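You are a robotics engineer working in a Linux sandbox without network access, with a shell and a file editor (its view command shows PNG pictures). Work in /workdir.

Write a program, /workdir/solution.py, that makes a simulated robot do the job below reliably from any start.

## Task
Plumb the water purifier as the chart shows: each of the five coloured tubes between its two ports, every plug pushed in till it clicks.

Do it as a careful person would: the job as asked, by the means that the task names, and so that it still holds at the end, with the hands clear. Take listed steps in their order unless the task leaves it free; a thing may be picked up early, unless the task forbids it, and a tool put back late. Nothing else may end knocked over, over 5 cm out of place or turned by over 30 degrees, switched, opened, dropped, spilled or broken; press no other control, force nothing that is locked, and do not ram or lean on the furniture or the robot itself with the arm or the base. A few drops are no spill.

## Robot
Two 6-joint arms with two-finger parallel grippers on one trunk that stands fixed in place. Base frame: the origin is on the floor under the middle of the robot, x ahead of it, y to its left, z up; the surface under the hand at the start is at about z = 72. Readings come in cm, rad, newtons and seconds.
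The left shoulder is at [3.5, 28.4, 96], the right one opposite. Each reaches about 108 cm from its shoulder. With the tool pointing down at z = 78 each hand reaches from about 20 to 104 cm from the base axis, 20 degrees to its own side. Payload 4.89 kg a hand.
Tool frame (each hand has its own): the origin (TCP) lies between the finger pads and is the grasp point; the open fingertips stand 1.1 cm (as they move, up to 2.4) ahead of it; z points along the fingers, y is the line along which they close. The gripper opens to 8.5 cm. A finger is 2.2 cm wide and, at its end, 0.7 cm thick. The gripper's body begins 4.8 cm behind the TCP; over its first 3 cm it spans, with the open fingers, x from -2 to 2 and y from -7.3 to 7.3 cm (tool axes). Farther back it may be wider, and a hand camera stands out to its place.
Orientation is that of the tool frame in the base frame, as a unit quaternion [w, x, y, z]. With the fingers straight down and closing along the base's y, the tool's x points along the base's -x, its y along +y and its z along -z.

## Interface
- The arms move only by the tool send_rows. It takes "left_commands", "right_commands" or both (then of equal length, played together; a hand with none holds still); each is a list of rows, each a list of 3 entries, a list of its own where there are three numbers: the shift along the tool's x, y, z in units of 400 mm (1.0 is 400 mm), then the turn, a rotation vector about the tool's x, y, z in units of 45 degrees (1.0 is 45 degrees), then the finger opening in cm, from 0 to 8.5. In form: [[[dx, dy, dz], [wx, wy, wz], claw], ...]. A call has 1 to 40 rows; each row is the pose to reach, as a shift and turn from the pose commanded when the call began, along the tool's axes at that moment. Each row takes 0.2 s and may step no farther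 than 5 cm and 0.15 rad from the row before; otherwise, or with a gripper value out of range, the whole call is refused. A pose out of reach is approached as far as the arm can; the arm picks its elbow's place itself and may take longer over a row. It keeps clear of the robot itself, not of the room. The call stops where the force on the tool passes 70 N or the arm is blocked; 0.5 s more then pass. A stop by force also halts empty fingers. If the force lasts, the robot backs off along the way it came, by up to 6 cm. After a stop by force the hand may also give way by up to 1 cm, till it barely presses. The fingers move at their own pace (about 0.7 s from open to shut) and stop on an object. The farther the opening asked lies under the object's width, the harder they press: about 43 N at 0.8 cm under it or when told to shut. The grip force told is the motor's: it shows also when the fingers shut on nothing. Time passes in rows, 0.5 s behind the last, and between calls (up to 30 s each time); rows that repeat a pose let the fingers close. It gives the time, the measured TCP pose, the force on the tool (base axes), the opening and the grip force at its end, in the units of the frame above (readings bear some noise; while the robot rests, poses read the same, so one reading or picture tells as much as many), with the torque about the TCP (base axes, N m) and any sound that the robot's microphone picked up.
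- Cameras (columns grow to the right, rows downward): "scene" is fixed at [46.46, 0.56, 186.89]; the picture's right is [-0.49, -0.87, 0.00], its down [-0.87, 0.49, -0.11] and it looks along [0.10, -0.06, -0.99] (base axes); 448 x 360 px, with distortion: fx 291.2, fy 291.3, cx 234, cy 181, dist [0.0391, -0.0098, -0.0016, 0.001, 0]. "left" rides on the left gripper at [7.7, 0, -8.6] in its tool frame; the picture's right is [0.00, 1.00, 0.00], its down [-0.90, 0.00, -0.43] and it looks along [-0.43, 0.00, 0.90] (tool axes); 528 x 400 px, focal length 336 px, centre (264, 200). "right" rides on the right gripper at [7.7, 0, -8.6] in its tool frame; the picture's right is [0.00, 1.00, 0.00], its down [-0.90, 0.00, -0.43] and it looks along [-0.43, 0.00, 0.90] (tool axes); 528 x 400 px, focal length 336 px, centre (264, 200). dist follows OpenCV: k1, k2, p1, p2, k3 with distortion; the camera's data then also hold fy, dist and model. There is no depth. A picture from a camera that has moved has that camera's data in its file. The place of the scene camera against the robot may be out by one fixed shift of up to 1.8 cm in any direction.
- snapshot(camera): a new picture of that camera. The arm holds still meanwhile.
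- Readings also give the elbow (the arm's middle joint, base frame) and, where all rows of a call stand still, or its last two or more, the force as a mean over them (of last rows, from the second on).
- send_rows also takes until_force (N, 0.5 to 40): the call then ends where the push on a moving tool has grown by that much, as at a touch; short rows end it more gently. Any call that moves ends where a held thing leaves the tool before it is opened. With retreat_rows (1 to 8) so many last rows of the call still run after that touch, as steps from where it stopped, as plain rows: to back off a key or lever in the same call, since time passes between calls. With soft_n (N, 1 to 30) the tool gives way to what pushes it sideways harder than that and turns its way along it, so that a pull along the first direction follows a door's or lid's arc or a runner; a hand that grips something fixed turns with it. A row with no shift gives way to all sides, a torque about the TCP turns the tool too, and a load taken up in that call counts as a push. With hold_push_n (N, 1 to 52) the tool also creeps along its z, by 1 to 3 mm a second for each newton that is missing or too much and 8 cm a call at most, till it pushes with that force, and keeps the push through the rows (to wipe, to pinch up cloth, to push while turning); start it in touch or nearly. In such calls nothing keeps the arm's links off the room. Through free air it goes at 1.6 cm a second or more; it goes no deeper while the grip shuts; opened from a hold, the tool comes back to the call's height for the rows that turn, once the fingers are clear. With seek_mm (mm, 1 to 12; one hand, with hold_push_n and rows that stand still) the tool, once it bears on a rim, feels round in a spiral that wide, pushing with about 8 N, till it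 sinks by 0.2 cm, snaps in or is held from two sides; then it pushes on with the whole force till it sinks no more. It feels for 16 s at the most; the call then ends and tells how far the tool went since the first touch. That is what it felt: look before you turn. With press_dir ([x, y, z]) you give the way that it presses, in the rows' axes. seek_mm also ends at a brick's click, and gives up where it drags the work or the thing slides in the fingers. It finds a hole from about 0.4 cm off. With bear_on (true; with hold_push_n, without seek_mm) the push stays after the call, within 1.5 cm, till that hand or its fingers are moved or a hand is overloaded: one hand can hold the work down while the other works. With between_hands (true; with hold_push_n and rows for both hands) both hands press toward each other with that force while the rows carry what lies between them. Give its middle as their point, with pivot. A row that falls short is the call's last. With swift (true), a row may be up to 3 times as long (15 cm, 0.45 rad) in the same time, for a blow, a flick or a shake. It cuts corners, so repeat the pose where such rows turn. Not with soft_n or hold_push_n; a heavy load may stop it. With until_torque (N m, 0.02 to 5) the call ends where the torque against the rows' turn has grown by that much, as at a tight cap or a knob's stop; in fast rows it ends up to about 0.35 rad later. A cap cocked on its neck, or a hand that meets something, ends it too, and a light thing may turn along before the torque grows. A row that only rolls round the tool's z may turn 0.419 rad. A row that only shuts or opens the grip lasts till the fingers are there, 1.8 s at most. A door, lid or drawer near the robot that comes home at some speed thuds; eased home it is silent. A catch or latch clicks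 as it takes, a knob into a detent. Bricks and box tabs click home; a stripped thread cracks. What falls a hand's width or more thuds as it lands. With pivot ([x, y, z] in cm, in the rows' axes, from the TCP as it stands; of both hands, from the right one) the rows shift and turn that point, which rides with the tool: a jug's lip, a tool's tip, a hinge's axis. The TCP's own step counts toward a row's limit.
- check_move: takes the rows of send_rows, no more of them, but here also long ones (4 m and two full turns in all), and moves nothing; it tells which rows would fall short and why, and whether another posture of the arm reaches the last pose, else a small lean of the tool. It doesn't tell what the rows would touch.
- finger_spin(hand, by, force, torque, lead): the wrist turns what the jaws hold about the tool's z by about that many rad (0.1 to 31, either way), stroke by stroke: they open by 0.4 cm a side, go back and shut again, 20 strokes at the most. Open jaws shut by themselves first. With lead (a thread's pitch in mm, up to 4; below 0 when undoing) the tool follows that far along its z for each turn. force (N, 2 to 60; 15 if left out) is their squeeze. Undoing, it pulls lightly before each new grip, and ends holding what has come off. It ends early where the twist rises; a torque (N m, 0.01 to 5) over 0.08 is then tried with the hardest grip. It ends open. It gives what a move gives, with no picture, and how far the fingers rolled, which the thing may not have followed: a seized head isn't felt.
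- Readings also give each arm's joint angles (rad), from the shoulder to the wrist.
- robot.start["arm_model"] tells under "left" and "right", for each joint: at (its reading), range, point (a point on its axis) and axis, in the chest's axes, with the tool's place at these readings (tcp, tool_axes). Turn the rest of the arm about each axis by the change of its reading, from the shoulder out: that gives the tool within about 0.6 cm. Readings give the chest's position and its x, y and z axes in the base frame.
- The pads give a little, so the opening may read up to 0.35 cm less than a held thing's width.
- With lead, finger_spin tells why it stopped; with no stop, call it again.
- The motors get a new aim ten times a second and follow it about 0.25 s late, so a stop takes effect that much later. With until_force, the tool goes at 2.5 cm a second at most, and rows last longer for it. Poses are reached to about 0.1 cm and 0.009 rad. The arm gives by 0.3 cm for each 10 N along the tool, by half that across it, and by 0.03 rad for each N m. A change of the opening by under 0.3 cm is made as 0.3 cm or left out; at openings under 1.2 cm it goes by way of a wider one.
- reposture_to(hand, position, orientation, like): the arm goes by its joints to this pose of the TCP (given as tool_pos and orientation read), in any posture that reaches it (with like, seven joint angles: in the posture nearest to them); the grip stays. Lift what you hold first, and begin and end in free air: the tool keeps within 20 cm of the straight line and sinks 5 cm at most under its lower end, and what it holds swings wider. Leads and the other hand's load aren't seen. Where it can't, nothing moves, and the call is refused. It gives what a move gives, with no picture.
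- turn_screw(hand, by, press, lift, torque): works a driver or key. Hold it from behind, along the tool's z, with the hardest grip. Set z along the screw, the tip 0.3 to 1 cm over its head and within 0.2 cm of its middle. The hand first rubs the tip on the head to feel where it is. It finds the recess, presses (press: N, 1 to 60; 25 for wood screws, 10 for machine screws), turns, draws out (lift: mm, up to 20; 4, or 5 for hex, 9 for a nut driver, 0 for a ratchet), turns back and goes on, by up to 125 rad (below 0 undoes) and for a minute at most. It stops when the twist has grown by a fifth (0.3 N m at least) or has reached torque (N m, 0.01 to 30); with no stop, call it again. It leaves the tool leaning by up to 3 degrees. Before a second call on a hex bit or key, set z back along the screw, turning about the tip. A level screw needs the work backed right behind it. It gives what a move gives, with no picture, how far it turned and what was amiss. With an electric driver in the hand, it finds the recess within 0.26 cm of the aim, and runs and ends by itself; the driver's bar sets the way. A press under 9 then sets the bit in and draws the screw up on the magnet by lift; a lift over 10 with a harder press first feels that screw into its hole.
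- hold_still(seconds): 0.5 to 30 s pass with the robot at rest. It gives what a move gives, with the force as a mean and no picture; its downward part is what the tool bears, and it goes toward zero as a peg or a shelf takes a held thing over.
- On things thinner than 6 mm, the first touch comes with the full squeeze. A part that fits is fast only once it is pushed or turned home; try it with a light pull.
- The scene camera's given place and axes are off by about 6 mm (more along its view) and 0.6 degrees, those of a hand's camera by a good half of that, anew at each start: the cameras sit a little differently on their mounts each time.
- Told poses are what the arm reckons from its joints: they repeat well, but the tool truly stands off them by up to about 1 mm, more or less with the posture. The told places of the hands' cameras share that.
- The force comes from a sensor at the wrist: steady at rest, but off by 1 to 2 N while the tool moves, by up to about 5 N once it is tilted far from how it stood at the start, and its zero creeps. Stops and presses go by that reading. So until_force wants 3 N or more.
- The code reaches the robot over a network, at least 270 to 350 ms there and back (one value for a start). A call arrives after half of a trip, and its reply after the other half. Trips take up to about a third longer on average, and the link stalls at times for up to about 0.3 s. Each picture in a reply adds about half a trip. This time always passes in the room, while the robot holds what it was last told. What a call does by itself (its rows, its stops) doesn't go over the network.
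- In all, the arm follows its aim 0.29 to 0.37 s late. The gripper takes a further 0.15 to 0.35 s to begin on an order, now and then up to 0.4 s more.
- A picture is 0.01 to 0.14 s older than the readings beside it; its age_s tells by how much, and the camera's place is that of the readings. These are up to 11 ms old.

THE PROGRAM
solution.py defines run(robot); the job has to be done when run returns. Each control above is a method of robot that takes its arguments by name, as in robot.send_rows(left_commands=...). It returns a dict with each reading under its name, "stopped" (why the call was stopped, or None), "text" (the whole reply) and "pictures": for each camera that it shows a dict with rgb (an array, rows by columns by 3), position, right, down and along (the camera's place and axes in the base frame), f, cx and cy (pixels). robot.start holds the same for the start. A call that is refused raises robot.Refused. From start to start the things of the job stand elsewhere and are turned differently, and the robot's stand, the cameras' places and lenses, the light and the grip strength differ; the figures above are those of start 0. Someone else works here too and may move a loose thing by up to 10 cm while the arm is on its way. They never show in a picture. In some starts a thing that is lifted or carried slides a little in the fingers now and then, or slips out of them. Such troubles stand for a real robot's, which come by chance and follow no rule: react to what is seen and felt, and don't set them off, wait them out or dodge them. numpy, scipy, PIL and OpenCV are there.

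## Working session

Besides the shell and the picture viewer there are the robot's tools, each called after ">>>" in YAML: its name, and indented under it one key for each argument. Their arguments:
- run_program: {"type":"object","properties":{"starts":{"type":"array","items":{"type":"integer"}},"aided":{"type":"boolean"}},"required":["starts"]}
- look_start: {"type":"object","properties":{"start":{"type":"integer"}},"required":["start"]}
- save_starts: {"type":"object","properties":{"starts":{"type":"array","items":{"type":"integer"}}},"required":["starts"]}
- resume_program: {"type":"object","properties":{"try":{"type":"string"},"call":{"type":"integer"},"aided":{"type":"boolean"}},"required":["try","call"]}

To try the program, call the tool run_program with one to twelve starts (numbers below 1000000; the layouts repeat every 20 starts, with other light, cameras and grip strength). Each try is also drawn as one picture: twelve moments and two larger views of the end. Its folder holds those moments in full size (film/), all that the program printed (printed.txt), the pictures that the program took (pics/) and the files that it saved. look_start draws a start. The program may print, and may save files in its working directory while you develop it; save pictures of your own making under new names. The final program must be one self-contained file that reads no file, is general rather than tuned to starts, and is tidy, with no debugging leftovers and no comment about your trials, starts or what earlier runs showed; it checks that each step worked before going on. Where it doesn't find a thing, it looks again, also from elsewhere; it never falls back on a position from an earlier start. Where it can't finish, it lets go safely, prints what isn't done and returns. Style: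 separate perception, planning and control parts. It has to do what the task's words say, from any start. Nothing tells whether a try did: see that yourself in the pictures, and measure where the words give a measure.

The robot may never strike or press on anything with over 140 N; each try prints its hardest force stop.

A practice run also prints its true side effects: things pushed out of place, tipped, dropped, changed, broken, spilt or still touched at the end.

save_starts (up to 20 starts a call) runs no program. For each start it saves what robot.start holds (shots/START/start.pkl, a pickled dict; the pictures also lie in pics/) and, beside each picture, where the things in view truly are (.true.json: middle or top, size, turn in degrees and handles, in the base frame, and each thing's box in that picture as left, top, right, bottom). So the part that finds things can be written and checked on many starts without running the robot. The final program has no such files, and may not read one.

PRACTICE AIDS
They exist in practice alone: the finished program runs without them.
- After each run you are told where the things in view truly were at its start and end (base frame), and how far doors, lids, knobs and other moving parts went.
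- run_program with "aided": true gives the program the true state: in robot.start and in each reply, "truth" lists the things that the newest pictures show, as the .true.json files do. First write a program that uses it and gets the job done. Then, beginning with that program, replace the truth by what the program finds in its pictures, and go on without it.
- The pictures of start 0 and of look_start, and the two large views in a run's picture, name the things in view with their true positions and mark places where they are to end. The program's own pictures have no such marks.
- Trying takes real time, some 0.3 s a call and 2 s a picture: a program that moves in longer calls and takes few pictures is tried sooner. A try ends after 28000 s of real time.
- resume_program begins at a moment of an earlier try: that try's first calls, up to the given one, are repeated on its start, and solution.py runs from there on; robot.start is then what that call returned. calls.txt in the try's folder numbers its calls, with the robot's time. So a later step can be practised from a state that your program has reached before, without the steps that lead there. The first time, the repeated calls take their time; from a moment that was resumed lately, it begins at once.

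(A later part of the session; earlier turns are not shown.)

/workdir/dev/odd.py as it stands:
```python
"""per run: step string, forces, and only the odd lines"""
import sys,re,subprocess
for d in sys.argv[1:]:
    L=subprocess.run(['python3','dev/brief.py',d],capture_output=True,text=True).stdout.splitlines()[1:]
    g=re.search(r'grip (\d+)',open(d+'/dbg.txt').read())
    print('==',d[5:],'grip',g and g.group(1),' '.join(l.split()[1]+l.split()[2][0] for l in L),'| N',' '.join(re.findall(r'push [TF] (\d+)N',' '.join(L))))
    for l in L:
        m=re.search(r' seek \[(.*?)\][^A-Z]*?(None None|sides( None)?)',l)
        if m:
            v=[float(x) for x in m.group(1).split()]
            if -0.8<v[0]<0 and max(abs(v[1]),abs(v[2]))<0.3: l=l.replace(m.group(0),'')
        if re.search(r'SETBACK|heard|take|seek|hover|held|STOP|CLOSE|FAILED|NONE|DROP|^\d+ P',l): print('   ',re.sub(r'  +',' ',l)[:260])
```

>>> run_program:
  starts: [146,158,140,151,159,142,144,150]

```text
start 146: the program ran to its end; ended at 796 s after 319 calls; force stops 0; side effects: none; picture: runs/019_start146/film.png
truly, at the start (base frame, cm): red tube middle [63.6, -3.6, 72.9]; red plug middle [69.8, 6.9, 72.8], turned -56.0 degrees; red plug middle [76.4, -2.1, 72.8], turned -61.0 degrees; yellow tube middle [54.4, -13.5, 72.8]; yellow plug middle [65.8, -10.7, 72.9], turned -102.0 degrees; yellow plug middle [65.1, -19.1, 72.7], turned -94.0 degrees; green tube middle [69.0, 36.2, 72.4]; green plug middle [81.4, 36.5, 72.7], turned -114.0 degrees; green plug middle [77.2, 26.9, 72.7], turned -114.0 degrees; white tube middle [57.3, -27.1, 72.4]; white plug middle [69.3, -24.2, 72.7], turned -101.0 degrees; white plug middle [67.3, -34.4, 72.7], turned -101.0 degrees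; blue tube middle [63.8, -3.7, 72.4]; blue plug middle [75.6, 1.8, 72.7], turned -88.0 degrees; blue plug middle [74.3, -10.0, 72.7], turned -93.0 degrees
truly, at the end (base frame, cm): red tube middle [68.8, 16.1, 75.0]; red plug middle [78.6, 28.0, 76.5], turned -90.0 degrees; red plug middle [78.7, 4.4, 76.5], turned -90.0 degrees; yellow tube middle [68.2, 8.4, 74.6]; yellow plug middle [78.7, 17.6, 76.5], turned -90.0 degrees; yellow plug middle [78.7, -0.8, 76.5], turned -90.0 degrees; green tube middle [68.5, 1.8, 74.5]; green plug middle [78.6, 12.4, 76.5], turned -89.0 degrees; green plug middle [78.6, -8.8, 76.5], turned -91.0 degrees; white tube middle [68.5, -24.6, 74.6]; white plug middle [78.7, -14.0, 76.5], turned -89.0 degrees; white plug middle [78.7, -35.2, 76.5], turned -90.0 degrees; blue tube middle [67.9, -32.4, 74.7]; blue plug middle [78.6, -24.6, 76.5], turned -90.0 degrees; blue plug middle [78.7, -40.4, 76.5], turned -90.0 degrees
Done: all ten plugs clicked home.
real 762 s, cpu 31 s

start 158: the program ran to its end; ended at 854 s after 329 calls; force stops 0; side effects: none; picture: runs/019_start158/film.png
truly, at the start (base frame, cm): red tube middle [59.8, -2.0, 72.5]; red plug middle [65.5, 8.9, 72.8], turned -53.0 degrees; red plug middle [72.1, 0.5, 72.7], turned -54.0 degrees; yellow tube middle [59.8, -14.6, 72.6]; yellow plug middle [72.2, -9.9, 72.7], turned -91.0 degrees; yellow plug middle [69.8, -22.0, 72.8], turned -100.0 degrees; green tube middle [63.6, 41.8, 72.4]; green plug middle [76.0, 41.5, 72.7], turned -116.0 degrees; green plug middle [71.4, 32.2, 72.7], turned -116.0 degrees; white tube middle [67.2, -23.1, 72.4]; white plug middle [79.2, -20.3, 72.7], turned -102.0 degrees; white plug middle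 [77.2, -30.5, 72.7], turned -101.0 degrees; blue tube middle [67.9, 8.2, 72.4]; blue plug middle [79.1, 13.6, 72.7], turned -89.0 degrees; blue plug middle [79.2, 3.2, 72.7], turned -89.0 degrees
truly, at the end (base frame, cm): red tube middle [73.8, 21.2, 75.0]; red plug middle [83.7, 33.0, 76.5], turned -90.0 degrees; red plug middle [83.7, 9.4, 76.5], turned -91.0 degrees; yellow tube middle [73.1, 13.4, 74.5]; yellow plug middle [83.6, 22.6, 76.5], turned -90.0 degrees; yellow plug middle [83.7, 4.2, 76.5], turned -91.0 degrees; green tube middle [73.6, 6.8, 74.4]; green plug middle [83.7, 17.4, 76.5], turned -89.0 degrees; green plug middle [83.7, -3.8, 76.5], turned -90.0 degrees; white tube middle [73.5, -19.6, 74.5]; white plug middle [83.6, -9.0, 76.5], turned -89.0 degrees; white plug middle [83.6, -30.2, 76.5], turned -90.0 degrees; blue tube middle [72.9, -27.5, 74.5]; blue plug middle [83.6, -19.6, 76.5], turned -90.0 degrees; blue plug middle [83.7, -35.4, 76.5], turned -90.0 degrees
Done: all ten plugs clicked home.
real 805 s, cpu 34 s

start 140: the program ran to its end; ended at 958 s after 371 calls; force stops 0; side effects: none; picture: runs/019_start140/film.png
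truly, at the start (base frame, cm): red tube middle [56.4, 10.2, 72.6]; red plug middle [65.4, 18.6, 72.7], turned -69.0 degrees; red plug middle [67.5, 11.6, 72.8], turned -55.0 degrees; yellow tube middle [50.1, -22.0, 72.4]; yellow plug middle [59.6, -14.0, 72.7], turned -74.0 degrees; yellow plug middle [62.4, -24.0, 72.7], turned -74.0 degrees; green tube middle [53.4, 31.7, 72.4]; green plug middle [65.3, 34.9, 72.7], turned -100.0 degrees; green plug middle [63.5, 24.7, 72.7], turned -100.0 degrees; white tube middle [59.3, -31.1, 72.4]; white plug middle [70.7, -25.4, 72.7], turned -92.0 degrees; white plug middle [70.4, -35.8, 72.7], turned -92.0 degrees; blue tube middle [58.4, 0.6, 72.6]; blue plug middle [70.0, 2.9, 72.7], turned -105.0 degrees; blue plug middle [68.9, -6.0, 72.7], turned -100.0 degrees
truly, at the end (base frame, cm): red tube middle [63.8, 16.2, 75.1]; red plug middle [73.6, 28.0, 76.5], turned -90.0 degrees; red plug middle [73.7, 4.4, 76.5], turned -91.0 degrees; yellow tube middle [63.1, 8.4, 74.6]; yellow plug middle [73.6, 17.6, 76.5], turned -89.0 degrees; yellow plug middle [73.7, -0.8, 76.5], turned -90.0 degrees; green tube middle [63.5, 1.8, 74.5]; green plug middle [73.6, 12.4, 76.5], turned -89.0 degrees; green plug middle [73.6, -8.8, 76.5], turned -91.0 degrees; white tube middle [63.5, -25.0, 74.6]; white plug middle [73.7, -14.0, 76.5], turned -89.0 degrees; white plug middle [73.7, -35.2, 76.5], turned -91.0 degrees; blue tube middle [62.9, -32.5, 74.6]; blue plug middle [73.6, -24.6, 76.5], turned -90.0 degrees; blue plug middle [73.7, -40.4, 76.5], turned -90.0 degrees
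Done: all ten plugs clicked home.
real 922 s, cpu 43 s

start 151: the program ran to its end; ended at 824 s after 315 calls; force stops 0; side effects: none; picture: runs/019_start151/film.png
truly, at the start (base frame, cm): red tube middle [51.4, 14.4, 72.6]; red plug middle [60.2, 23.1, 72.7], turned -69.0 degrees; red plug middle [63.3, 14.4, 72.8], turned -65.0 degrees; yellow tube middle [52.0, -11.3, 72.4]; yellow plug middle [64.4, -10.5, 72.7], turned -111.0 degrees; yellow plug middle [60.7, -20.2, 72.7], turned -111.0 degrees; green tube middle [49.5, 40.2, 72.4]; green plug middle [61.8, 40.3, 72.7], turned -114.0 degrees; green plug middle [57.6, 30.8, 72.7], turned -114.0 degrees; white tube middle [55.7, -39.0, 72.4]; white plug middle [67.0, -33.8, 72.7], turned -90.0 degrees; white plug middle [67.0, -44.2, 72.7], turned -90.0 degrees; blue tube middle [55.1, 7.4, 72.4]; blue plug middle [67.5, 5.8, 72.7], turned -122.0 degrees; blue plug middle [61.8, -2.8, 72.7], turned -121.0 degrees
truly, at the end (base frame, cm): red tube middle [58.8, 21.2, 75.1]; red plug middle [68.7, 33.0, 76.5], turned -90.0 degrees; red plug middle [68.7, 9.4, 76.5], turned -90.0 degrees; yellow tube middle [58.1, 13.4, 74.7]; yellow plug middle [68.6, 22.6, 76.5], turned -90.0 degrees; yellow plug middle [68.7, 4.2, 76.5], turned -91.0 degrees; green tube middle [58.5, 6.9, 74.5]; green plug middle [68.7, 17.4, 76.5], turned -89.0 degrees; green plug middle [68.7, -3.7, 76.5], turned -91.0 degrees; white tube middle [58.5, -19.6, 74.6]; white plug middle [68.7, -9.0, 76.5], turned -89.0 degrees; white plug middle [68.7, -30.1, 76.5], turned -91.0 degrees; blue tube middle [57.8, -27.4, 74.7]; blue plug middle [68.6, -19.6, 76.5], turned -90.0 degrees; blue plug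 middle [68.6, -35.4, 76.5], turned -90.0 degrees
Done: all ten plugs clicked home.
real 804 s, cpu 31 s

start 159: the program ran to its end; ended at 785 s after 318 calls; force stops 0; side effects: none; picture: runs/019_start159/film.png
truly, at the start (base frame, cm): red tube middle [67.0, 9.3, 72.7]; red plug middle [75.6, 15.9, 72.7], turned -79.0 degrees; red plug middle [78.4, 12.1, 73.4], turned -54.0 degrees; yellow tube middle [67.8, -22.0, 72.4]; yellow plug middle [78.8, -16.3, 72.7], turned -87.0 degrees; yellow plug middle [79.3, -26.7, 72.7], turned -87.0 degrees; green tube middle [74.7, 30.8, 72.4]; green plug middle [86.2, 35.4, 72.7], turned -93.0 degrees; green plug middle [85.7, 25.0, 72.7], turned -93.0 degrees; white tube middle [79.6, -50.0, 72.4]; white plug middle [86.4, -39.7, 72.7], turned -58.0 degrees; white plug middle [91.9, -48.6, 72.7], turned -58.0 degrees; blue tube middle [71.7, 8.1, 72.4]; blue plug middle [84.4, 8.9, 72.7], turned -112.0 degrees; blue plug middle [79.7, -1.5, 72.7], turned -114.0 degrees
truly, at the end (base frame, cm): red tube middle [78.9, 16.3, 75.0]; red plug middle [88.7, 28.0, 76.5], turned -90.0 degrees; red plug middle [88.7, 4.5, 76.5], turned -91.0 degrees; yellow tube middle [78.2, 8.5, 74.6]; yellow plug middle [88.7, 17.6, 76.5], turned -90.0 degrees; yellow plug middle [88.7, -0.7, 76.5], turned -91.0 degrees; green tube middle [78.5, 1.9, 74.5]; green plug middle [88.7, 12.4, 76.5], turned -89.0 degrees; green plug middle [88.6, -8.7, 76.5], turned -91.0 degrees; white tube middle [78.6, -24.6, 74.6]; white plug middle [88.7, -14.0, 76.5], turned -89.0 degrees; white plug middle [88.8, -35.2, 76.5], turned -90.0 degrees; blue tube middle [78.0, -32.4, 74.7]; blue plug middle [88.8,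 -24.6, 76.5], turned -90.0 degrees; blue plug middle [88.8, -40.4, 76.5], turned -90.0 degrees
Done: all ten plugs clicked home.
real 767 s, cpu 31 s

start 142: the program ran to its end; ended at 884 s after 324 calls; force stops 0; side effects: none; picture: runs/019_start142/film.png
truly, at the start (base frame, cm): red tube middle [60.9, 10.4, 72.4]; red plug middle [72.4, 15.0, 72.7], turned -93.0 degrees; red plug middle [71.8, 4.6, 72.7], turned -93.0 degrees; yellow tube middle [63.5, -21.2, 72.7]; yellow plug middle [75.1, -23.5, 72.8], turned -125.0 degrees; yellow plug middle [71.6, -29.6, 72.7], turned -112.0 degrees; green tube middle [61.5, 26.5, 72.4]; green plug middle [71.9, 33.1, 72.7], turned -82.0 degrees; green plug middle [73.3, 22.8, 72.7], turned -82.0 degrees; white tube middle [62.5, -46.7, 72.4]; white plug middle [74.2, -42.7, 72.7], turned -96.0 degrees; white plug middle [73.1, -53.1, 72.7], turned -96.0 degrees; blue tube middle [58.9, -12.5, 72.4]; blue plug middle [66.3, -2.6, 72.7], turned -62.0 degrees; blue plug middle [71.2, -11.8, 72.7], turned -62.0 degrees
truly, at the end (base frame, cm): red tube middle [68.8, 11.3, 75.0]; red plug middle [78.7, 23.0, 76.5], turned -90.0 degrees; red plug middle [78.6, -0.5, 76.5], turned -91.0 degrees; yellow tube middle [68.1, 3.5, 74.6]; yellow plug middle [78.7, 12.6, 76.5], turned -89.0 degrees; yellow plug middle [78.7, -5.7, 76.5], turned -91.0 degrees; green tube middle [68.5, -3.1, 74.4]; green plug middle [78.7, 7.4, 76.5], turned -89.0 degrees; green plug middle [78.6, -13.7, 76.5], turned -91.0 degrees; white tube middle [68.5, -29.6, 74.6]; white plug middle [78.6, -19.0, 76.5], turned -89.0 degrees; white plug middle [78.7, -40.2, 76.5], turned -90.0 degrees; blue tube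 middle [67.9, -37.5, 74.7]; blue plug middle [78.7, -29.6, 76.5], turned -90.0 degrees; blue plug middle [78.8, -45.4, 76.5], turned -90.0 degrees
Done: all ten plugs clicked home.
real 872 s, cpu 33 s

start 144: the program ran to its end; ended at 852 s after 337 calls; force stops 0; side effects: none; picture: runs/019_start144/film.png
truly, at the start (base frame, cm): red tube middle [50.6, 9.7, 72.5]; red plug middle [61.8, 13.4, 72.7], turned -95.0 degrees; red plug middle [61.6, 8.1, 72.8], turned -73.0 degrees; yellow tube middle [59.3, -18.4, 72.4]; yellow plug middle [70.8, -13.6, 72.7], turned -91.0 degrees; yellow plug middle [70.3, -23.9, 72.7], turned -92.0 degrees; green tube middle [57.1, 32.7, 72.4]; green plug middle [69.4, 33.8, 72.7], turned -110.0 degrees; green plug middle [65.9, 24.0, 72.7], turned -110.0 degrees; white tube middle [51.6, -38.5, 72.4]; white plug middle [62.2, -32.1, 72.7], turned -84.0 degrees; white plug middle [63.3, -42.4, 72.7], turned -84.0 degrees; blue tube middle [54.2, 0.1, 72.7]; blue plug middle [65.4, -3.3, 72.7], turned -133.0 degrees; blue plug middle [61.1, -9.8, 72.7], turned -122.0 degrees
truly, at the end (base frame, cm): red tube middle [63.8, 16.2, 75.1]; red plug middle [73.6, 28.0, 76.5], turned -90.0 degrees; red plug middle [73.7, 4.4, 76.5], turned -90.0 degrees; yellow tube middle [63.2, 8.5, 74.6]; yellow plug middle [73.7, 17.6, 76.5], turned -90.0 degrees; yellow plug middle [73.7, -0.7, 76.5], turned -91.0 degrees; green tube middle [63.5, 1.8, 74.5]; green plug middle [73.6, 12.4, 76.5], turned -89.0 degrees; green plug middle [73.7, -8.8, 76.5], turned -90.0 degrees; white tube middle [63.5, -24.6, 74.8]; white plug middle [73.7, -14.0, 76.5], turned -89.0 degrees; white plug middle [73.6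, -35.2, 76.5], turned -90.0 degrees; blue tube middle [62.9, -32.6, 75.1]; blue plug middle [73.7, -40.4, 76.5], turned 90.0 degrees; blue plug middle [73.7, -24.6, 76.5], turned 91.0 degrees
Done: all ten plugs clicked home.
real 823 s, cpu 37 s

start 150: the program ran to its end; ended at 822 s after 308 calls; force stops 0; side effects: none; picture: runs/019_start150/film.png
truly, at the start (base frame, cm): red tube middle [69.1, 31.9, 72.9]; red plug middle [82.3, 29.7, 72.7], turned -123.0 degrees; red plug middle [72.2, 19.2, 72.8], turned -141.0 degrees; yellow tube middle [72.3, -5.5, 72.4]; yellow plug middle [82.7, 1.3, 72.7], turned -84.0 degrees; yellow plug middle [84.2, -10.6, 72.7], turned -89.0 degrees; green tube middle [62.2, 32.3, 72.4]; green plug middle [72.3, 39.5, 72.7], turned -79.0 degrees; green plug middle [74.0, 30.3, 72.7], turned -74.0 degrees; white tube middle [71.7, -17.5, 72.6]; white plug middle [73.8, -4.0, 72.8], turned -32.0 degrees; white plug middle [84.8, -15.0, 72.7], turned -52.0 degrees; blue tube middle [75.4, 9.2, 72.4]; blue plug middle [85.6, 16.2, 72.7], turned -80.0 degrees; blue plug middle [87.3, 6.0, 72.7], turned -80.0 degrees
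truly, at the end (base frame, cm): red tube middle [78.8, 31.2, 75.0]; red plug middle [88.7, 43.0, 76.5], turned -90.0 degrees; red plug middle [88.6, 19.4, 76.5], turned -91.0 degrees; yellow tube middle [78.1, 23.4, 74.6]; yellow plug middle [88.7, 32.6, 76.5], turned -89.0 degrees; yellow plug middle [88.6, 14.2, 76.5], turned -91.0 degrees; green tube middle [78.5, 16.9, 74.5]; green plug middle [88.7, 27.4, 76.5], turned -89.0 degrees; green plug middle [88.6, 6.2, 76.5], turned -91.0 degrees; white tube middle [78.5, -9.6, 74.6]; white plug middle [88.6, 1.0, 76.5], turned -89.0 degrees; white plug middle [88.7, -20.2, 76.5], turned -90.0 degrees; blue tube middle [77.9, -17.5, 74.6]; blue plug middle [88.7, -9.6, 76.5], turned -90.0 degrees; blue plug middle [88.6, -25.4, 76.5], turned -90.0 degrees
Done: all ten plugs clicked home.
real 806 s, cpu 31 s
```

```bash
cd /workdir && python3 dev/odd.py runs/019_start*
```

```text
== 019_start140 grip 34 Sw Sg Sy Sw Sg Sy Sg Sb Sr Fg Fg Fy Fy Fr Fr Fw Fw Fb Fb | N 12 18 15 13 11 19 22
== 019_start142 grip 41 Sw Sr Sy Sb Sg Fg Fg Sw Fy Fy Fr Fr Fw Fw Fb Fb | N 12 22 16 18 15 19 14
== 019_start144 grip 28 Sw Sg Sy Sy Sr Sb Sg Fg Fg Fy Fy Fr Fr Fw Fw Fb Fb | N 21 21 20 23 28
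    151 F green (-22,-5,-84°) seek [-0.82 0.09 -0.02] None None push T 21N@0
== 019_start146 grip 33 Sy Sr Sr Sb Sg Fg Fg Fy Fy Fr Fr Fw Fw Fb Fb | N 19 18 12 15 9 13 16 17 16
== 019_start150 grip 30 Sr Sb Sg Sw Sy Fg Fg Fy Fy Fr Fr Fw Fw Fb Fb | N 13 18 22 18 11 18 14 17
== 019_start151 grip 38 Sw Sg Sr Sy Sb Fg Fg Fy Fy Fr Fr Fw Fw Fb Fb | N 17 15 17 18 20 12 15 17
== 019_start158 grip 26 Sy Sw Sg Sr Sb Sg Fg Fg Fy Fy Fr Fr Fw Fw Fb Fb | N 12 20 11 11 21 18 17 22
== 019_start159 grip 29 Sr Sb Sg Sy Sw Fg Fg Fy Fy Fr Fr Fw Fw Fb Fb | N 11 20 20 22 10 19 12 23
```

View /workdir/runs/019_start144/film.png

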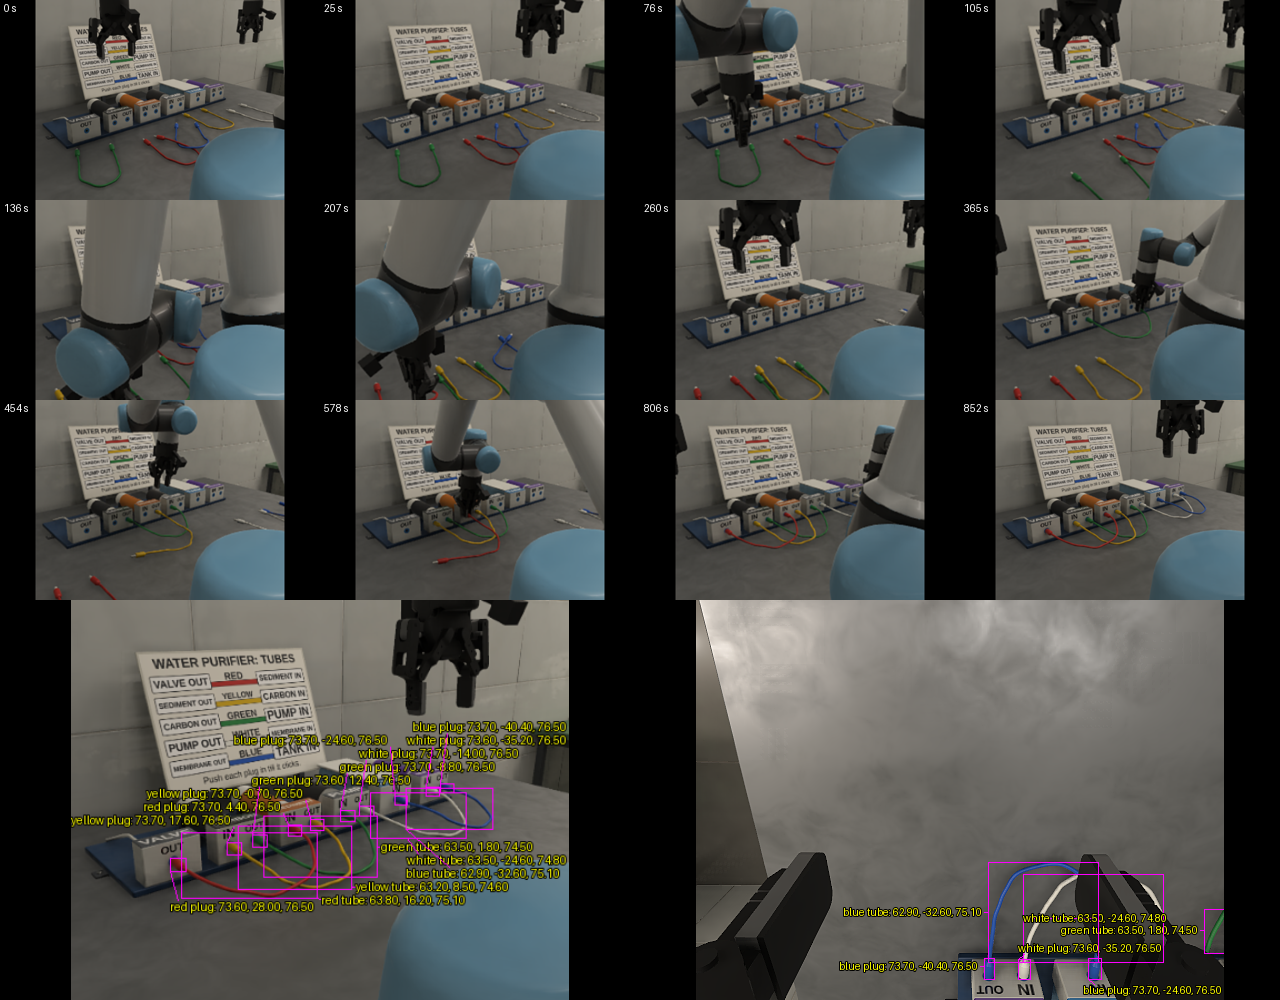

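```bash
cd /workdir && cat src/[0-9]*.py > solution.py && python3 -m py_compile solution.py && echo ok && (python3 -m pyflakes solution.py 2>&1 | head); grep -n -i -E "dbg|truth|open\(|pickle|print\(" solution.py; awk 'length>120' solution.py | wc -l; wc -l solution.py; md5sum solution.py; ls runs/019_start144; sed -n '150,165p' runs/019_start144/calls.txt | cut -c1-220; sed -n '118,128p;415,425p' solution.py; grep -n -B4 -A1 -E "^(class|def|@)" solution.py | awk 'NR>0' | head -0
```

```text
ok
python3.13: No module named pyflakes
838:            print("The purifier was not found.")
1036:                print(f"Not done: the {colour} tube is not plugged into {port}.")
1038:                print(f"Not done: the {colour} plug in {port} did not click.")
1040:            print("Done: all ten plugs clicked home.")
1048:        print(f"A call was refused: {refusal}")
0
1051 solution.py
81a6add7e1417005d54333cc76777588  solution.py
calls.txt
dbg.txt
film
film.png
log.pkl
pics
printed.txt
solution.py
150 340.0 s snapshot
151 340.6 s snapshot
152 346.3 s send_rows
153 347.9 s send_rows
154 348.2 s snapshot
155 350.3 s send_rows
156 352.3 s send_rows
157 354.2 s send_rows
158 365.2 s send_rows
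159 368.4 s send_rows
160 375.2 s send_rows
161 376.6 s send_rows
162 378.1 s send_rows
163 379.8 s send_rows
164 381.4 s send_rows
165 384.6 s send_rows
        return (np.asarray(points) - self.origin) @ self.axes

    def port(self, name):
        return self.to_base([0.0, PORTS[name], PORT_HEIGHT])

    def seated_plug(self, port):
        return Plug(COLOUR_OF[port], self.port(port) - BODY_FRONT * self.forward, self.yaw)


# ======================================================================================
# Perception
            if plug.score > 0.5 and all(np.linalg.norm(plug.at - other.at) > 1.3 for other in plugs):
                plugs.append(plug)
        return sorted(plugs, key=lambda plug: -plug.score)

    def others(self, colour, points):
        """Whether something of another colour lies at each of the points."""
        images = [image for other, image in self.shares.items() if other != colour]
        return np.any([self.sample(image, points) > 0.6 for image in images], axis=0)

    def trace(self, colour, starts, yaws, length):
        """Follow a tube from the best of several starts, also under whatever crosses it."""
```

```bash
cd /workdir && python3 - <<'E'
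import ast,re
src=open('solution.py').read(); L=src.split('\n')
t=ast.parse(src)
# blank lines before top-level defs
for n in t.body:
    if isinstance(n,(ast.FunctionDef,ast.ClassDef)):
        ln=min([n.lineno]+[d.lineno for d in n.decorator_list])-1
        if not(L[ln-1]=='' and (L[ln-2]=='' or L[ln-2].startswith('# ==='))): print('spacing',n.name,ln)
names=set()
for n in ast.walk(t):
    if isinstance(n,(ast.FunctionDef,ast.ClassDef)): names.add(n.name)
    if isinstance(n,ast.Name) and isinstance(n.ctx,ast.Store): names.add(n.id)
    if isinstance(n,ast.alias): names.add(n.asname or n.name)
    if isinstance(n,ast.Attribute) and isinstance(n.ctx,ast.Store): names.add(n.attr)
for x in sorted(names):
    if len(re.findall(r'\b'+x+r'\b',src))<2: print('unused',x)
print([i for i in range(len(L)-3) if L[i]==L[i+1]==L[i+2]==''], [i for i,l in enumerate(L) if l!=l.rstrip()])
E
```

```text
unused BODY_BACK
unused CONE_RADIUS
unused run
[] []
```

>>> run_program:
  starts: [2001,3103,4205,5307,6408,7509,8612,9713,10814,11915,13016,14117]

```text
start 2001: the program ran to its end; ended at 820 s after 329 calls; force stops 0; side effects: none; picture: runs/020_start2001/film.png
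truly, at the start (base frame, cm): red tube middle [69.9, 19.8, 72.4]; red plug middle [81.1, 25.1, 72.7], turned -90.0 degrees; red plug middle [81.2, 14.7, 72.7], turned -90.0 degrees; yellow tube middle [73.0, 6.1, 72.6]; yellow plug middle [87.0, 4.0, 72.7], turned -119.0 degrees; yellow plug middle [74.6, -7.2, 72.8], turned -147.0 degrees; green tube middle [71.9, 41.3, 72.4]; green plug middle [82.7, 47.3, 72.7], turned -86.0 degrees; green plug middle [83.5, 37.0, 72.7], turned -85.0 degrees; white tube middle [71.1, -21.8, 72.4]; white plug middle [83.2, -19.3, 72.7], turned -103.0 degrees; white plug middle [80.8, -29.5, 72.7], turned -103.0 degrees; blue tube middle [70.9, 8.2, 72.4]; blue plug middle [82.8, 10.4, 72.7], turned -104.0 degrees; blue plug middle [81.1, 3.3, 72.7], turned -89.0 degrees
truly, at the end (base frame, cm): red tube middle [78.8, 26.3, 75.0]; red plug middle [88.7, 38.0, 76.5], turned -89.0 degrees; red plug middle [88.6, 14.4, 76.5], turned -91.0 degrees; yellow tube middle [78.1, 18.5, 74.5]; yellow plug middle [88.6, 27.6, 76.5], turned -89.0 degrees; yellow plug middle [88.6, 9.2, 76.5], turned -91.0 degrees; green tube middle [78.5, 11.8, 74.4]; green plug middle [88.6, 22.4, 76.5], turned -89.0 degrees; green plug middle [88.6, 1.2, 76.5], turned -91.0 degrees; white tube middle [78.6, -14.6, 74.4]; white plug middle [88.6, -4.0, 76.5], turned -89.0 degrees; white plug middle [88.7, -25.2, 76.5], turned -90.0 degrees; blue tube middle [78.0, -22.5, 74.4]; blue plug middle [88.7, -14.6, 76.5], turned -90.0 degrees; blue plug middle [88.7, -30.4, 76.5], turned -90.0 degrees
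Done: all ten plugs clicked home.

start 3103: the program ran to its end; ended at 804 s after 313 calls; force stops 0; side effects: none; picture: runs/020_start3103/film.png
truly, at the start (base frame, cm): red tube middle [67.0, 14.3, 72.4]; red plug middle [79.2, 16.5, 72.7], turned -105.0 degrees; red plug middle [76.5, 6.4, 72.7], turned -105.0 degrees; yellow tube middle [65.4, -13.2, 72.6]; yellow plug middle [76.5, -7.8, 72.8], turned -89.0 degrees; yellow plug middle [76.8, -18.3, 72.7], turned -90.0 degrees; green tube middle [61.4, 32.4, 72.4]; green plug middle [68.7, 42.4, 72.7], turned -61.0 degrees; green plug middle [73.8, 33.3, 72.7], turned -61.0 degrees; white tube middle [68.0, -26.9, 72.4]; white plug middle [80.3, -27.9, 72.7], turned -119.0 degrees; white plug middle [75.2, -36.9, 72.7], turned -119.0 degrees; blue tube middle [68.2, -4.7, 72.4]; blue plug middle [80.2, -1.6, 72.7], turned -101.0 degrees; blue plug middle [78.3, -11.8, 72.7], turned -100.0 degrees
truly, at the end (base frame, cm): red tube middle [73.9, 26.2, 75.0]; red plug middle [83.7, 38.0, 76.5], turned -90.0 degrees; red plug middle [83.7, 14.4, 76.5], turned -91.0 degrees; yellow tube middle [73.1, 18.4, 74.6]; yellow plug middle [83.7, 27.6, 76.5], turned -90.0 degrees; yellow plug middle [83.6, 9.2, 76.5], turned -91.0 degrees; green tube middle [73.5, 11.8, 74.5]; green plug middle [83.6, 22.4, 76.5], turned -89.0 degrees; green plug middle [83.7, 1.2, 76.5], turned -91.0 degrees; white tube middle [73.5, -14.6, 74.6]; white plug middle [83.7, -4.0, 76.5], turned -89.0 degrees; white plug middle [83.6, -25.2, 76.5], turned -90.0 degrees; blue tube middle [72.9, -22.4, 74.6]; blue plug middle [83.7, -14.6, 76.5], turned -90.0 degrees; blue plug middle [83.6, -30.4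, 76.5], turned -90.0 degrees
Done: all ten plugs clicked home.

start 4205: the program ran to its end; ended at 872 s after 349 calls; force stops 0; side effects: none; picture: runs/020_start4205/film.png
truly, at the start (base frame, cm): red tube middle [65.5, 9.9, 72.4]; red plug middle [76.3, 14.8, 72.7], turned -86.0 degrees; red plug middle [77.1, 4.5, 72.7], turned -86.0 degrees; yellow tube middle [52.1, -5.2, 72.6]; yellow plug middle [60.1, 4.5, 72.8], turned -65.0 degrees; yellow plug middle [64.8, -6.3, 72.8], turned -70.0 degrees; green tube middle [50.1, 40.4, 72.4]; green plug middle [62.4, 38.5, 72.7], turned -124.0 degrees; green plug middle [56.6, 29.9, 72.7], turned -124.0 degrees; white tube middle [53.9, -34.4, 72.4]; white plug middle [60.2, -23.8, 72.7], turned -56.0 degrees; white plug middle [66.1, -32.4, 72.7], turned -56.0 degrees; blue tube middle [63.9, -7.4, 72.4]; blue plug middle [73.8, -0.1, 72.7], turned -79.0 degrees; blue plug middle [76.0, -10.2, 72.7], turned -78.0 degrees
truly, at the end (base frame, cm): red tube middle [68.8, 26.6, 75.0]; red plug middle [78.6, 38.0, 76.5], turned -89.0 degrees; red plug middle [78.7, 14.4, 76.5], turned -91.0 degrees; yellow tube middle [68.2, 18.4, 74.6]; yellow plug middle [78.7, 27.6, 76.5], turned -90.0 degrees; yellow plug middle [78.7, 9.2, 76.5], turned -91.0 degrees; green tube middle [68.5, 11.8, 74.5]; green plug middle [78.6, 22.4, 76.5], turned -89.0 degrees; green plug middle [78.6, 1.2, 76.5], turned -91.0 degrees; white tube middle [68.5, -14.6, 74.6]; white plug middle [78.6, -4.0, 76.5], turned -89.0 degrees; white plug middle [78.7, -25.2, 76.5], turned -90.0 degrees; blue tube middle [67.9, -22.5, 74.5]; blue plug middle [78.6, -14.6, 76.5], turned -89.0 degrees; blue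 plug middle [78.7, -30.4, 76.5], turned -89.0 degrees
Done: all ten plugs clicked home.

start 5307: the program ran to its end; ended at 785 s after 311 calls; force stops 0; side effects: none; picture: runs/020_start5307/film.png
truly, at the start (base frame, cm): red tube middle [65.4, 8.7, 73.0]; red plug middle [76.5, 13.7, 72.7], turned -90.0 degrees; red plug middle [76.5, 3.3, 72.7], turned -90.0 degrees; yellow tube middle [64.9, -27.7, 72.4]; yellow plug middle [72.2, -17.7, 72.7], turned -61.0 degrees; yellow plug middle [77.3, -26.9, 72.7], turned -61.0 degrees; green tube middle [52.5, 19.4, 72.4]; green plug middle [64.4, 23.0, 72.7], turned -98.0 degrees; green plug middle [62.9, 12.7, 72.7], turned -98.0 degrees; white tube middle [61.8, -45.6, 72.4]; white plug middle [70.4, -36.7, 72.7], turned -69.0 degrees; white plug middle [74.2, -46.3, 72.7], turned -69.0 degrees; blue tube middle [60.8, -2.3, 72.4]; blue plug middle [73.2, -1.4, 72.7], turned -111.0 degrees; blue plug middle [69.4, -11.1, 72.7], turned -111.0 degrees
truly, at the end (base frame, cm): red tube middle [68.8, 16.3, 75.2]; red plug middle [78.7, 28.0, 76.5], turned -90.0 degrees; red plug middle [78.6, 4.4, 76.5], turned -91.0 degrees; yellow tube middle [68.0, 8.4, 74.6]; yellow plug middle [78.6, 17.6, 76.5], turned -89.0 degrees; yellow plug middle [78.6, -0.8, 76.5], turned -91.0 degrees; green tube middle [68.6, 1.8, 74.5]; green plug middle [78.7, 12.4, 76.5], turned -89.0 degrees; green plug middle [78.7, -8.8, 76.5], turned -90.0 degrees; white tube middle [68.4, -24.6, 74.6]; white plug middle [78.6, -14.0, 76.5], turned -89.0 degrees; white plug middle [78.6, -35.2, 76.5], turned -91.0 degrees; blue tube middle [67.9, -32.4, 74.6]; blue plug middle [78.7, -24.6, 76.5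], turned -90.0 degrees; blue plug middle [78.7, -40.4, 76.5], turned -90.0 degrees
Done: all ten plugs clicked home.

start 6408: the program ran to its end; ended at 952 s after 358 calls; force stops 0; side effects: none; picture: runs/020_start6408/film.png
truly, at the start (base frame, cm): red tube middle [74.4, 26.7, 72.4]; red plug middle [86.6, 28.7, 72.7], turned -105.0 degrees; red plug middle [83.8, 18.7, 72.7], turned -105.0 degrees; yellow tube middle [70.4, -8.9, 72.4]; yellow plug middle [82.9, -6.8, 72.7], turned -106.0 degrees; yellow plug middle [79.4, -17.3, 72.7], turned -106.0 degrees; green tube middle [70.0, 31.6, 72.6]; green plug middle [81.3, 35.1, 72.7], turned -100.0 degrees; green plug middle [81.1, 26.4, 72.8], turned -92.0 degrees; white tube middle [66.0, -19.5, 72.6]; white plug middle [72.6, -7.5, 72.8], turned -51.0 degrees; white plug middle [79.3, -22.1, 72.7], turned -77.0 degrees; blue tube middle [72.5, 10.4, 72.4]; blue plug middle [84.9, 10.9, 72.7], turned -113.0 degrees; blue plug middle [80.9, 1.3, 72.7], turned -113.0 degrees
truly, at the end (base frame, cm): red tube middle [78.8, 26.2, 75.0]; red plug middle [88.7, 38.0, 76.5], turned -90.0 degrees; red plug middle [88.7, 14.4, 76.5], turned -91.0 degrees; yellow tube middle [78.1, 18.4, 74.6]; yellow plug middle [88.6, 27.6, 76.5], turned -89.0 degrees; yellow plug middle [88.7, 9.2, 76.5], turned -91.0 degrees; green tube middle [78.5, 11.9, 74.5]; green plug middle [88.7, 22.4, 76.5], turned -89.0 degrees; green plug middle [88.6, 1.2, 76.5], turned -91.0 degrees; white tube middle [78.5, -14.6, 74.7]; white plug middle [88.7, -4.0, 76.5], turned -89.0 degrees; white plug middle [88.7, -25.2, 76.5], turned -90.0 degrees; blue tube middle [77.9, -22.4, 74.7]; blue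 plug middle [88.7, -14.6, 76.5], turned -90.0 degrees; blue plug middle [88.6, -30.4, 76.5], turned -90.0 degrees
Done: all ten plugs clicked home.

start 7509: the program ran to its end; ended at 796 s after 319 calls; force stops 0; side effects: none; picture: runs/020_start7509/film.png
truly, at the start (base frame, cm): red tube middle [61.9, 11.8, 72.4]; red plug middle [75.0, 15.2, 72.7], turned -121.0 degrees; red plug middle [69.7, 6.3, 72.7], turned -121.0 degrees; yellow tube middle [59.7, -27.5, 72.4]; yellow plug middle [67.9, -18.2, 72.7], turned -66.0 degrees; yellow plug middle [72.1, -27.7, 72.7], turned -66.0 degrees; green tube middle [47.8, 15.6, 72.5]; green plug middle [59.1, 21.0, 72.7], turned -89.0 degrees; green plug middle [59.0, 10.5, 72.8], turned -89.0 degrees; white tube middle [56.5, -44.1, 72.4]; white plug middle [63.0, -33.6, 72.7], turned -57.0 degrees; white plug middle [68.7, -42.3, 72.7], turned -57.0 degrees; blue tube middle [65.4, -1.0, 72.4]; blue plug middle [76.9, 3.6, 72.7], turned -93.0 degrees; blue plug middle [76.4, -6.8, 72.7], turned -93.0 degrees
truly, at the end (base frame, cm): red tube middle [69.4, 14.4, 75.1]; red plug middle [78.7, 28.0, 76.5], turned -90.0 degrees; red plug middle [78.6, 4.5, 76.5], turned -91.0 degrees; yellow tube middle [68.1, 8.4, 74.5]; yellow plug middle [78.6, 17.6, 76.5], turned -89.0 degrees; yellow plug middle [78.7, -0.7, 76.5], turned -91.0 degrees; green tube middle [68.5, 1.9, 74.4]; green plug middle [78.7, 12.4, 76.5], turned -89.0 degrees; green plug middle [78.6, -8.7, 76.5], turned -91.0 degrees; white tube middle [68.5, -24.5, 74.7]; white plug middle [78.7, -14.0, 76.5], turned -90.0 degrees; white plug middle [78.7, -35.2, 76.5], turned -90.0 degrees; blue tube middle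 [67.9, -32.4, 74.7]; blue plug middle [78.7, -24.6, 76.5], turned -90.0 degrees; blue plug middle [78.6, -40.4, 76.5], turned -90.0 degrees
Done: all ten plugs clicked home.

start 8612: the program ran to its end; ended at 803 s after 308 calls; force stops 0; side effects: none; picture: runs/020_start8612/film.png
truly, at the start (base frame, cm): red tube middle [64.6, 9.6, 72.6]; red plug middle [76.8, 11.3, 72.7], turned -107.0 degrees; red plug middle [74.0, 1.4, 72.8], turned -107.0 degrees; yellow tube middle [59.1, -12.8, 72.4]; yellow plug middle [70.2, -7.2, 72.7], turned -88.0 degrees; yellow plug middle [70.5, -17.6, 72.7], turned -88.0 degrees; green tube middle [70.4, 26.0, 72.4]; green plug middle [81.5, 31.6, 72.7], turned -88.0 degrees; green plug middle [81.9, 21.2, 72.7], turned -88.0 degrees; white tube middle [62.6, -27.0, 72.4]; white plug middle [75.0, -27.3, 72.7], turned -116.0 degrees; white plug middle [70.4, -36.7, 72.7], turned -116.0 degrees; blue tube middle [68.8, 2.7, 72.4]; blue plug middle [80.9, 5.1, 72.7], turned -104.0 degrees; blue plug middle [78.5, -5.0, 72.7], turned -104.0 degrees
truly, at the end (base frame, cm): red tube middle [73.9, 21.2, 74.9]; red plug middle [83.7, 33.0, 76.5], turned -90.0 degrees; red plug middle [83.7, 9.4, 76.5], turned -91.0 degrees; yellow tube middle [73.1, 13.4, 74.5]; yellow plug middle [83.7, 22.6, 76.5], turned -90.0 degrees; yellow plug middle [83.6, 4.2, 76.5], turned -91.0 degrees; green tube middle [73.6, 6.9, 74.4]; green plug middle [83.7, 17.4, 76.5], turned -89.0 degrees; green plug middle [83.6, -3.8, 76.5], turned -91.0 degrees; white tube middle [73.6, -19.6, 74.5]; white plug middle [83.7, -9.0, 76.5], turned -89.0 degrees; white plug middle [83.7, -30.2, 76.5], turned -90.0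 degrees; blue tube middle [73.0, -27.4, 74.5]; blue plug middle [83.7, -19.6, 76.5], turned -90.0 degrees; blue plug middle [83.7, -35.4, 76.5], turned -90.0 degrees
Done: all ten plugs clicked home.

start 9713: the program ran to its end; ended at 971 s after 365 calls; force stops 0; side effects: none; picture: runs/020_start9713/film.png
truly, at the start (base frame, cm): red tube middle [61.6, 3.4, 72.4]; red plug middle [73.8, 6.0, 72.7], turned -103.0 degrees; red plug middle [71.4, -4.2, 72.8], turned -103.0 degrees; yellow tube middle [74.2, -23.1, 72.4]; yellow plug middle [82.9, -14.3, 72.7], turned -70.0 degrees; yellow plug middle [86.5, -24.0, 72.7], turned -70.0 degrees; green tube middle [73.8, 18.6, 72.4]; green plug middle [85.6, 22.5, 72.7], turned -96.0 degrees; green plug middle [84.4, 12.2, 72.7], turned -96.0 degrees; white tube middle [65.2, -33.5, 72.5]; white plug middle [71.8, -23.0, 72.8], turned -57.0 degrees; white plug middle [77.8, -32.4, 72.7], turned -60.0 degrees; blue tube middle [74.6, -2.4, 72.4]; blue plug middle [83.8, 5.9, 72.7], turned -73.0 degrees; blue plug middle [86.9, -4.0, 72.7], turned -73.0 degrees
truly, at the end (base frame, cm): red tube middle [78.9, 16.2, 75.1]; red plug middle [88.7, 28.0, 76.5], turned -90.0 degrees; red plug middle [88.7, 4.5, 76.5], turned -91.0 degrees; yellow tube middle [78.1, 8.5, 74.6]; yellow plug middle [88.6, 17.6, 76.5], turned -89.0 degrees; yellow plug middle [88.6, -0.7, 76.5], turned -91.0 degrees; green tube middle [78.6, 1.8, 74.6]; green plug middle [88.7, 12.4, 76.5], turned -89.0 degrees; green plug middle [88.7, -8.8, 76.5], turned -90.0 degrees; white tube middle [78.5, -24.6, 74.6]; white plug middle [88.7, -14.0, 76.5], turned -89.0 degrees; white plug middle [88.7,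 -35.1, 76.5], turned -90.0 degrees; blue tube middle [77.9, -32.4, 74.6]; blue plug middle [88.6, -24.6, 76.5], turned -90.0 degrees; blue plug middle [88.6, -40.4, 76.5], turned -90.0 degrees
Done: all ten plugs clicked home.

start 10814: the program ran to its end; ended at 844 s after 354 calls; force stops 0; side effects: none; picture: runs/020_start10814/film.png
truly, at the start (base frame, cm): red tube middle [74.8, 11.6, 72.4]; red plug middle [84.7, 18.9, 72.7], turned -78.0 degrees; red plug middle [86.8, 8.8, 72.7], turned -78.0 degrees; yellow tube middle [71.6, -18.6, 72.6]; yellow plug middle [81.7, -11.7, 72.7], turned -78.0 degrees; yellow plug middle [82.8, -18.7, 72.8], turned -64.0 degrees; green tube middle [72.4, 32.1, 72.4]; green plug middle [81.8, 40.2, 72.7], turned -74.0 degrees; green plug middle [84.7, 30.2, 72.7], turned -74.0 degrees; white tube middle [68.1, -29.4, 72.7]; white plug middle [79.7, -28.9, 72.8], turned -114.0 degrees; white plug middle [77.4, -37.8, 72.7], turned -110.0 degrees; blue tube middle [69.5, -2.6, 72.4]; blue plug middle [80.4, 3.3, 72.7], turned -87.0 degrees; blue plug middle [81.0, -7.1, 72.7], turned -86.0 degrees
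truly, at the end (base frame, cm): red tube middle [78.7, 21.3, 75.0]; red plug middle [88.6, 33.0, 76.5], turned -90.0 degrees; red plug middle [88.6, 9.4, 76.5], turned -91.0 degrees; yellow tube middle [78.1, 13.4, 74.6]; yellow plug middle [88.6, 22.6, 76.5], turned -90.0 degrees; yellow plug middle [88.7, 4.2, 76.5], turned -91.0 degrees; green tube middle [78.6, 6.8, 74.5]; green plug middle [88.7, 17.4, 76.5], turned -89.0 degrees; green plug middle [88.7, -3.8, 76.5], turned -91.0 degrees; white tube middle [78.5, -19.6, 75.0]; white plug middle [88.7, -30.2, 76.5], turned 89.0 degrees; white plug middle [88.7, -9.0, 76.5], turned 91.0 degrees; blue tube middle [77.9, -27.4, 74.8]; blue plug middle [88.6, -19.6, 76.5], turned -90.0 degrees; blue plug middle [88.7, -35.4, 76.5], turned -90.0 degrees
Done: all ten plugs clicked home.

start 11915: the program ran to its end; ended at 789 s after 315 calls; force stops 0; side effects: none; picture: runs/020_start11915/film.png
truly, at the start (base frame, cm): red tube middle [62.9, -0.8, 72.4]; red plug middle [70.4, 8.7, 72.7], turned -64.0 degrees; red plug middle [75.5, -0.3, 72.7], turned -65.0 degrees; yellow tube middle [57.2, -29.9, 72.4]; yellow plug middle [64.5, -19.9, 72.7], turned -61.0 degrees; yellow plug middle [69.6, -29.0, 72.7], turned -61.0 degrees; green tube middle [62.0, 29.5, 72.4]; green plug middle [74.3, 28.8, 72.7], turned -118.0 degrees; green plug middle [69.5, 19.6, 72.7], turned -118.0 degrees; white tube middle [61.9, -47.6, 72.4]; white plug middle [68.3, -37.0, 72.7], turned -56.0 degrees; white plug middle [74.1, -45.6, 72.7], turned -56.0 degrees; blue tube middle [64.9, -12.9, 72.4]; blue plug middle [74.7, -5.1, 72.7], turned -75.0 degrees; blue plug middle [76.9, -15.2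, 72.7], turned -76.0 degrees
truly, at the end (base frame, cm): red tube middle [68.8, 11.1, 74.9]; red plug middle [78.6, 23.0, 76.5], turned -90.0 degrees; red plug middle [78.7, -0.6, 76.5], turned -91.0 degrees; yellow tube middle [68.1, 3.4, 74.6]; yellow plug middle [78.6, 12.6, 76.5], turned -89.0 degrees; yellow plug middle [78.7, -5.8, 76.5], turned -91.0 degrees; green tube middle [68.6, -3.2, 74.5]; green plug middle [78.7, 7.4, 76.5], turned -89.0 degrees; green plug middle [78.7, -13.8, 76.5], turned -90.0 degrees; white tube middle [68.5, -29.6, 74.6]; white plug middle [78.6, -19.0, 76.5], turned -89.0 degrees; white plug middle [78.7, -40.2, 76.5], turned -90.0 degrees; blue tube middle [68.0, -37.4, 74.6]; blue plug middle [78.7, -29.6, 76.5], turned -90.0 degrees; blue plug middle [78.7, -45.4, 76.5], turned -90.0 degrees
Done: all ten plugs clicked home.

start 13016: the program ran to its end; ended at 839 s after 346 calls; force stops 0; side effects: none; picture: runs/020_start13016/film.png
truly, at the start (base frame, cm): red tube middle [64.4, 6.6, 72.4]; red plug middle [73.2, 14.6, 72.7], turned -75.0 degrees; red plug middle [77.0, 4.9, 72.7], turned -75.0 degrees; yellow tube middle [58.0, -6.3, 72.4]; yellow plug middle [70.9, -7.3, 72.7], turned -116.0 degrees; yellow plug middle [64.8, -15.9, 72.7], turned -116.0 degrees; green tube middle [73.5, 40.4, 72.4]; green plug middle [85.8, 40.7, 72.7], turned -113.0 degrees; green plug middle [81.7, 31.1, 72.7], turned -113.0 degrees; white tube middle [61.6, -22.2, 72.4]; white plug middle [73.9, -23.6, 72.7], turned -121.0 degrees; white plug middle [68.5, -32.5, 72.7], turned -121.0 degrees; blue tube middle [68.4, -10.3, 72.6]; blue plug middle [80.1, -8.2, 72.8], turned -100.0 degrees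; blue plug middle [78.3, -18.4, 72.7], turned -100.0 degrees
truly, at the end (base frame, cm): red tube middle [73.8, 16.3, 74.9]; red plug middle [83.7, 28.0, 76.5], turned -90.0 degrees; red plug middle [83.7, 4.5, 76.5], turned -91.0 degrees; yellow tube middle [73.2, 8.5, 74.5]; yellow plug middle [83.7, 17.6, 76.5], turned -90.0 degrees; yellow plug middle [83.6, -0.7, 76.5], turned -91.0 degrees; green tube middle [73.5, 1.8, 74.3]; green plug middle [83.6, 12.4, 76.5], turned -89.0 degrees; green plug middle [83.6, -8.7, 76.5], turned -90.0 degrees; white tube middle [73.4, -24.5, 74.7]; white plug middle [83.6, -14.0, 76.5], turned -89.0 degrees; white plug middle [83.6, -35.1, 76.5], turned -90.0 degrees; blue tube middle [73.0, -31.7, 74.7]; blue plug middle [83.7, -24.6, 76.5], turned -89.0 degrees; blue plug middle [83.7, -40.4, 76.5], turned -89.0 degrees
Done: all ten plugs clicked home.

start 14117: the program ran to its end; ended at 858 s after 349 calls; force stops 0; side effects: none; picture: runs/020_start14117/film.png
truly, at the start (base frame, cm): red tube middle [62.0, 18.4, 72.4]; red plug middle [72.2, 25.1, 72.7], turned -79.0 degrees; red plug middle [73.3, 18.0, 72.7], turned -65.0 degrees; yellow tube middle [64.3, -12.2, 72.9]; yellow plug middle [76.4, -9.8, 72.7], turned -105.0 degrees; yellow plug middle [73.8, -19.9, 72.7], turned -104.0 degrees; green tube middle [61.0, 33.2, 72.4]; green plug middle [71.0, 40.5, 72.7], turned -79.0 degrees; green plug middle [73.1, 30.3, 72.7], turned -79.0 degrees; white tube middle [51.5, -22.6, 72.4]; white plug middle [62.8, -17.7, 72.7], turned -92.0 degrees; white plug middle [62.6, -28.1, 72.7], turned -92.0 degrees; blue tube middle [59.3, 3.6, 72.4]; blue plug middle [70.6, 3.4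, 72.7], turned -113.0 degrees; blue plug middle [69.8, 0.1, 72.7], turned -85.0 degrees
truly, at the end (base frame, cm): red tube middle [68.8, 21.2, 75.0]; red plug middle [78.7, 33.0, 76.5], turned -90.0 degrees; red plug middle [78.6, 9.4, 76.5], turned -91.0 degrees; yellow tube middle [68.1, 13.2, 74.9]; yellow plug middle [78.6, 22.6, 76.5], turned -89.0 degrees; yellow plug middle [78.7, 4.2, 76.5], turned -91.0 degrees; green tube middle [68.5, 6.8, 74.5]; green plug middle [78.6, 17.4, 76.5], turned -89.0 degrees; green plug middle [78.7, -3.8, 76.5], turned -90.0 degrees; white tube middle [68.5, -19.6, 74.6]; white plug middle [78.7, -9.0, 76.5], turned -89.0 degrees; white plug middle [78.6, -30.2, 76.5], turned -90.0 degrees; blue tube middle [67.9, -27.3, 74.6]; blue plug middle [78.7, -19.6, 76.5], turned -90.0 degrees; blue plug middle [78.6, -35.4, 76.5], turned -90.0 degrees
Done: all ten plugs clicked home.
```

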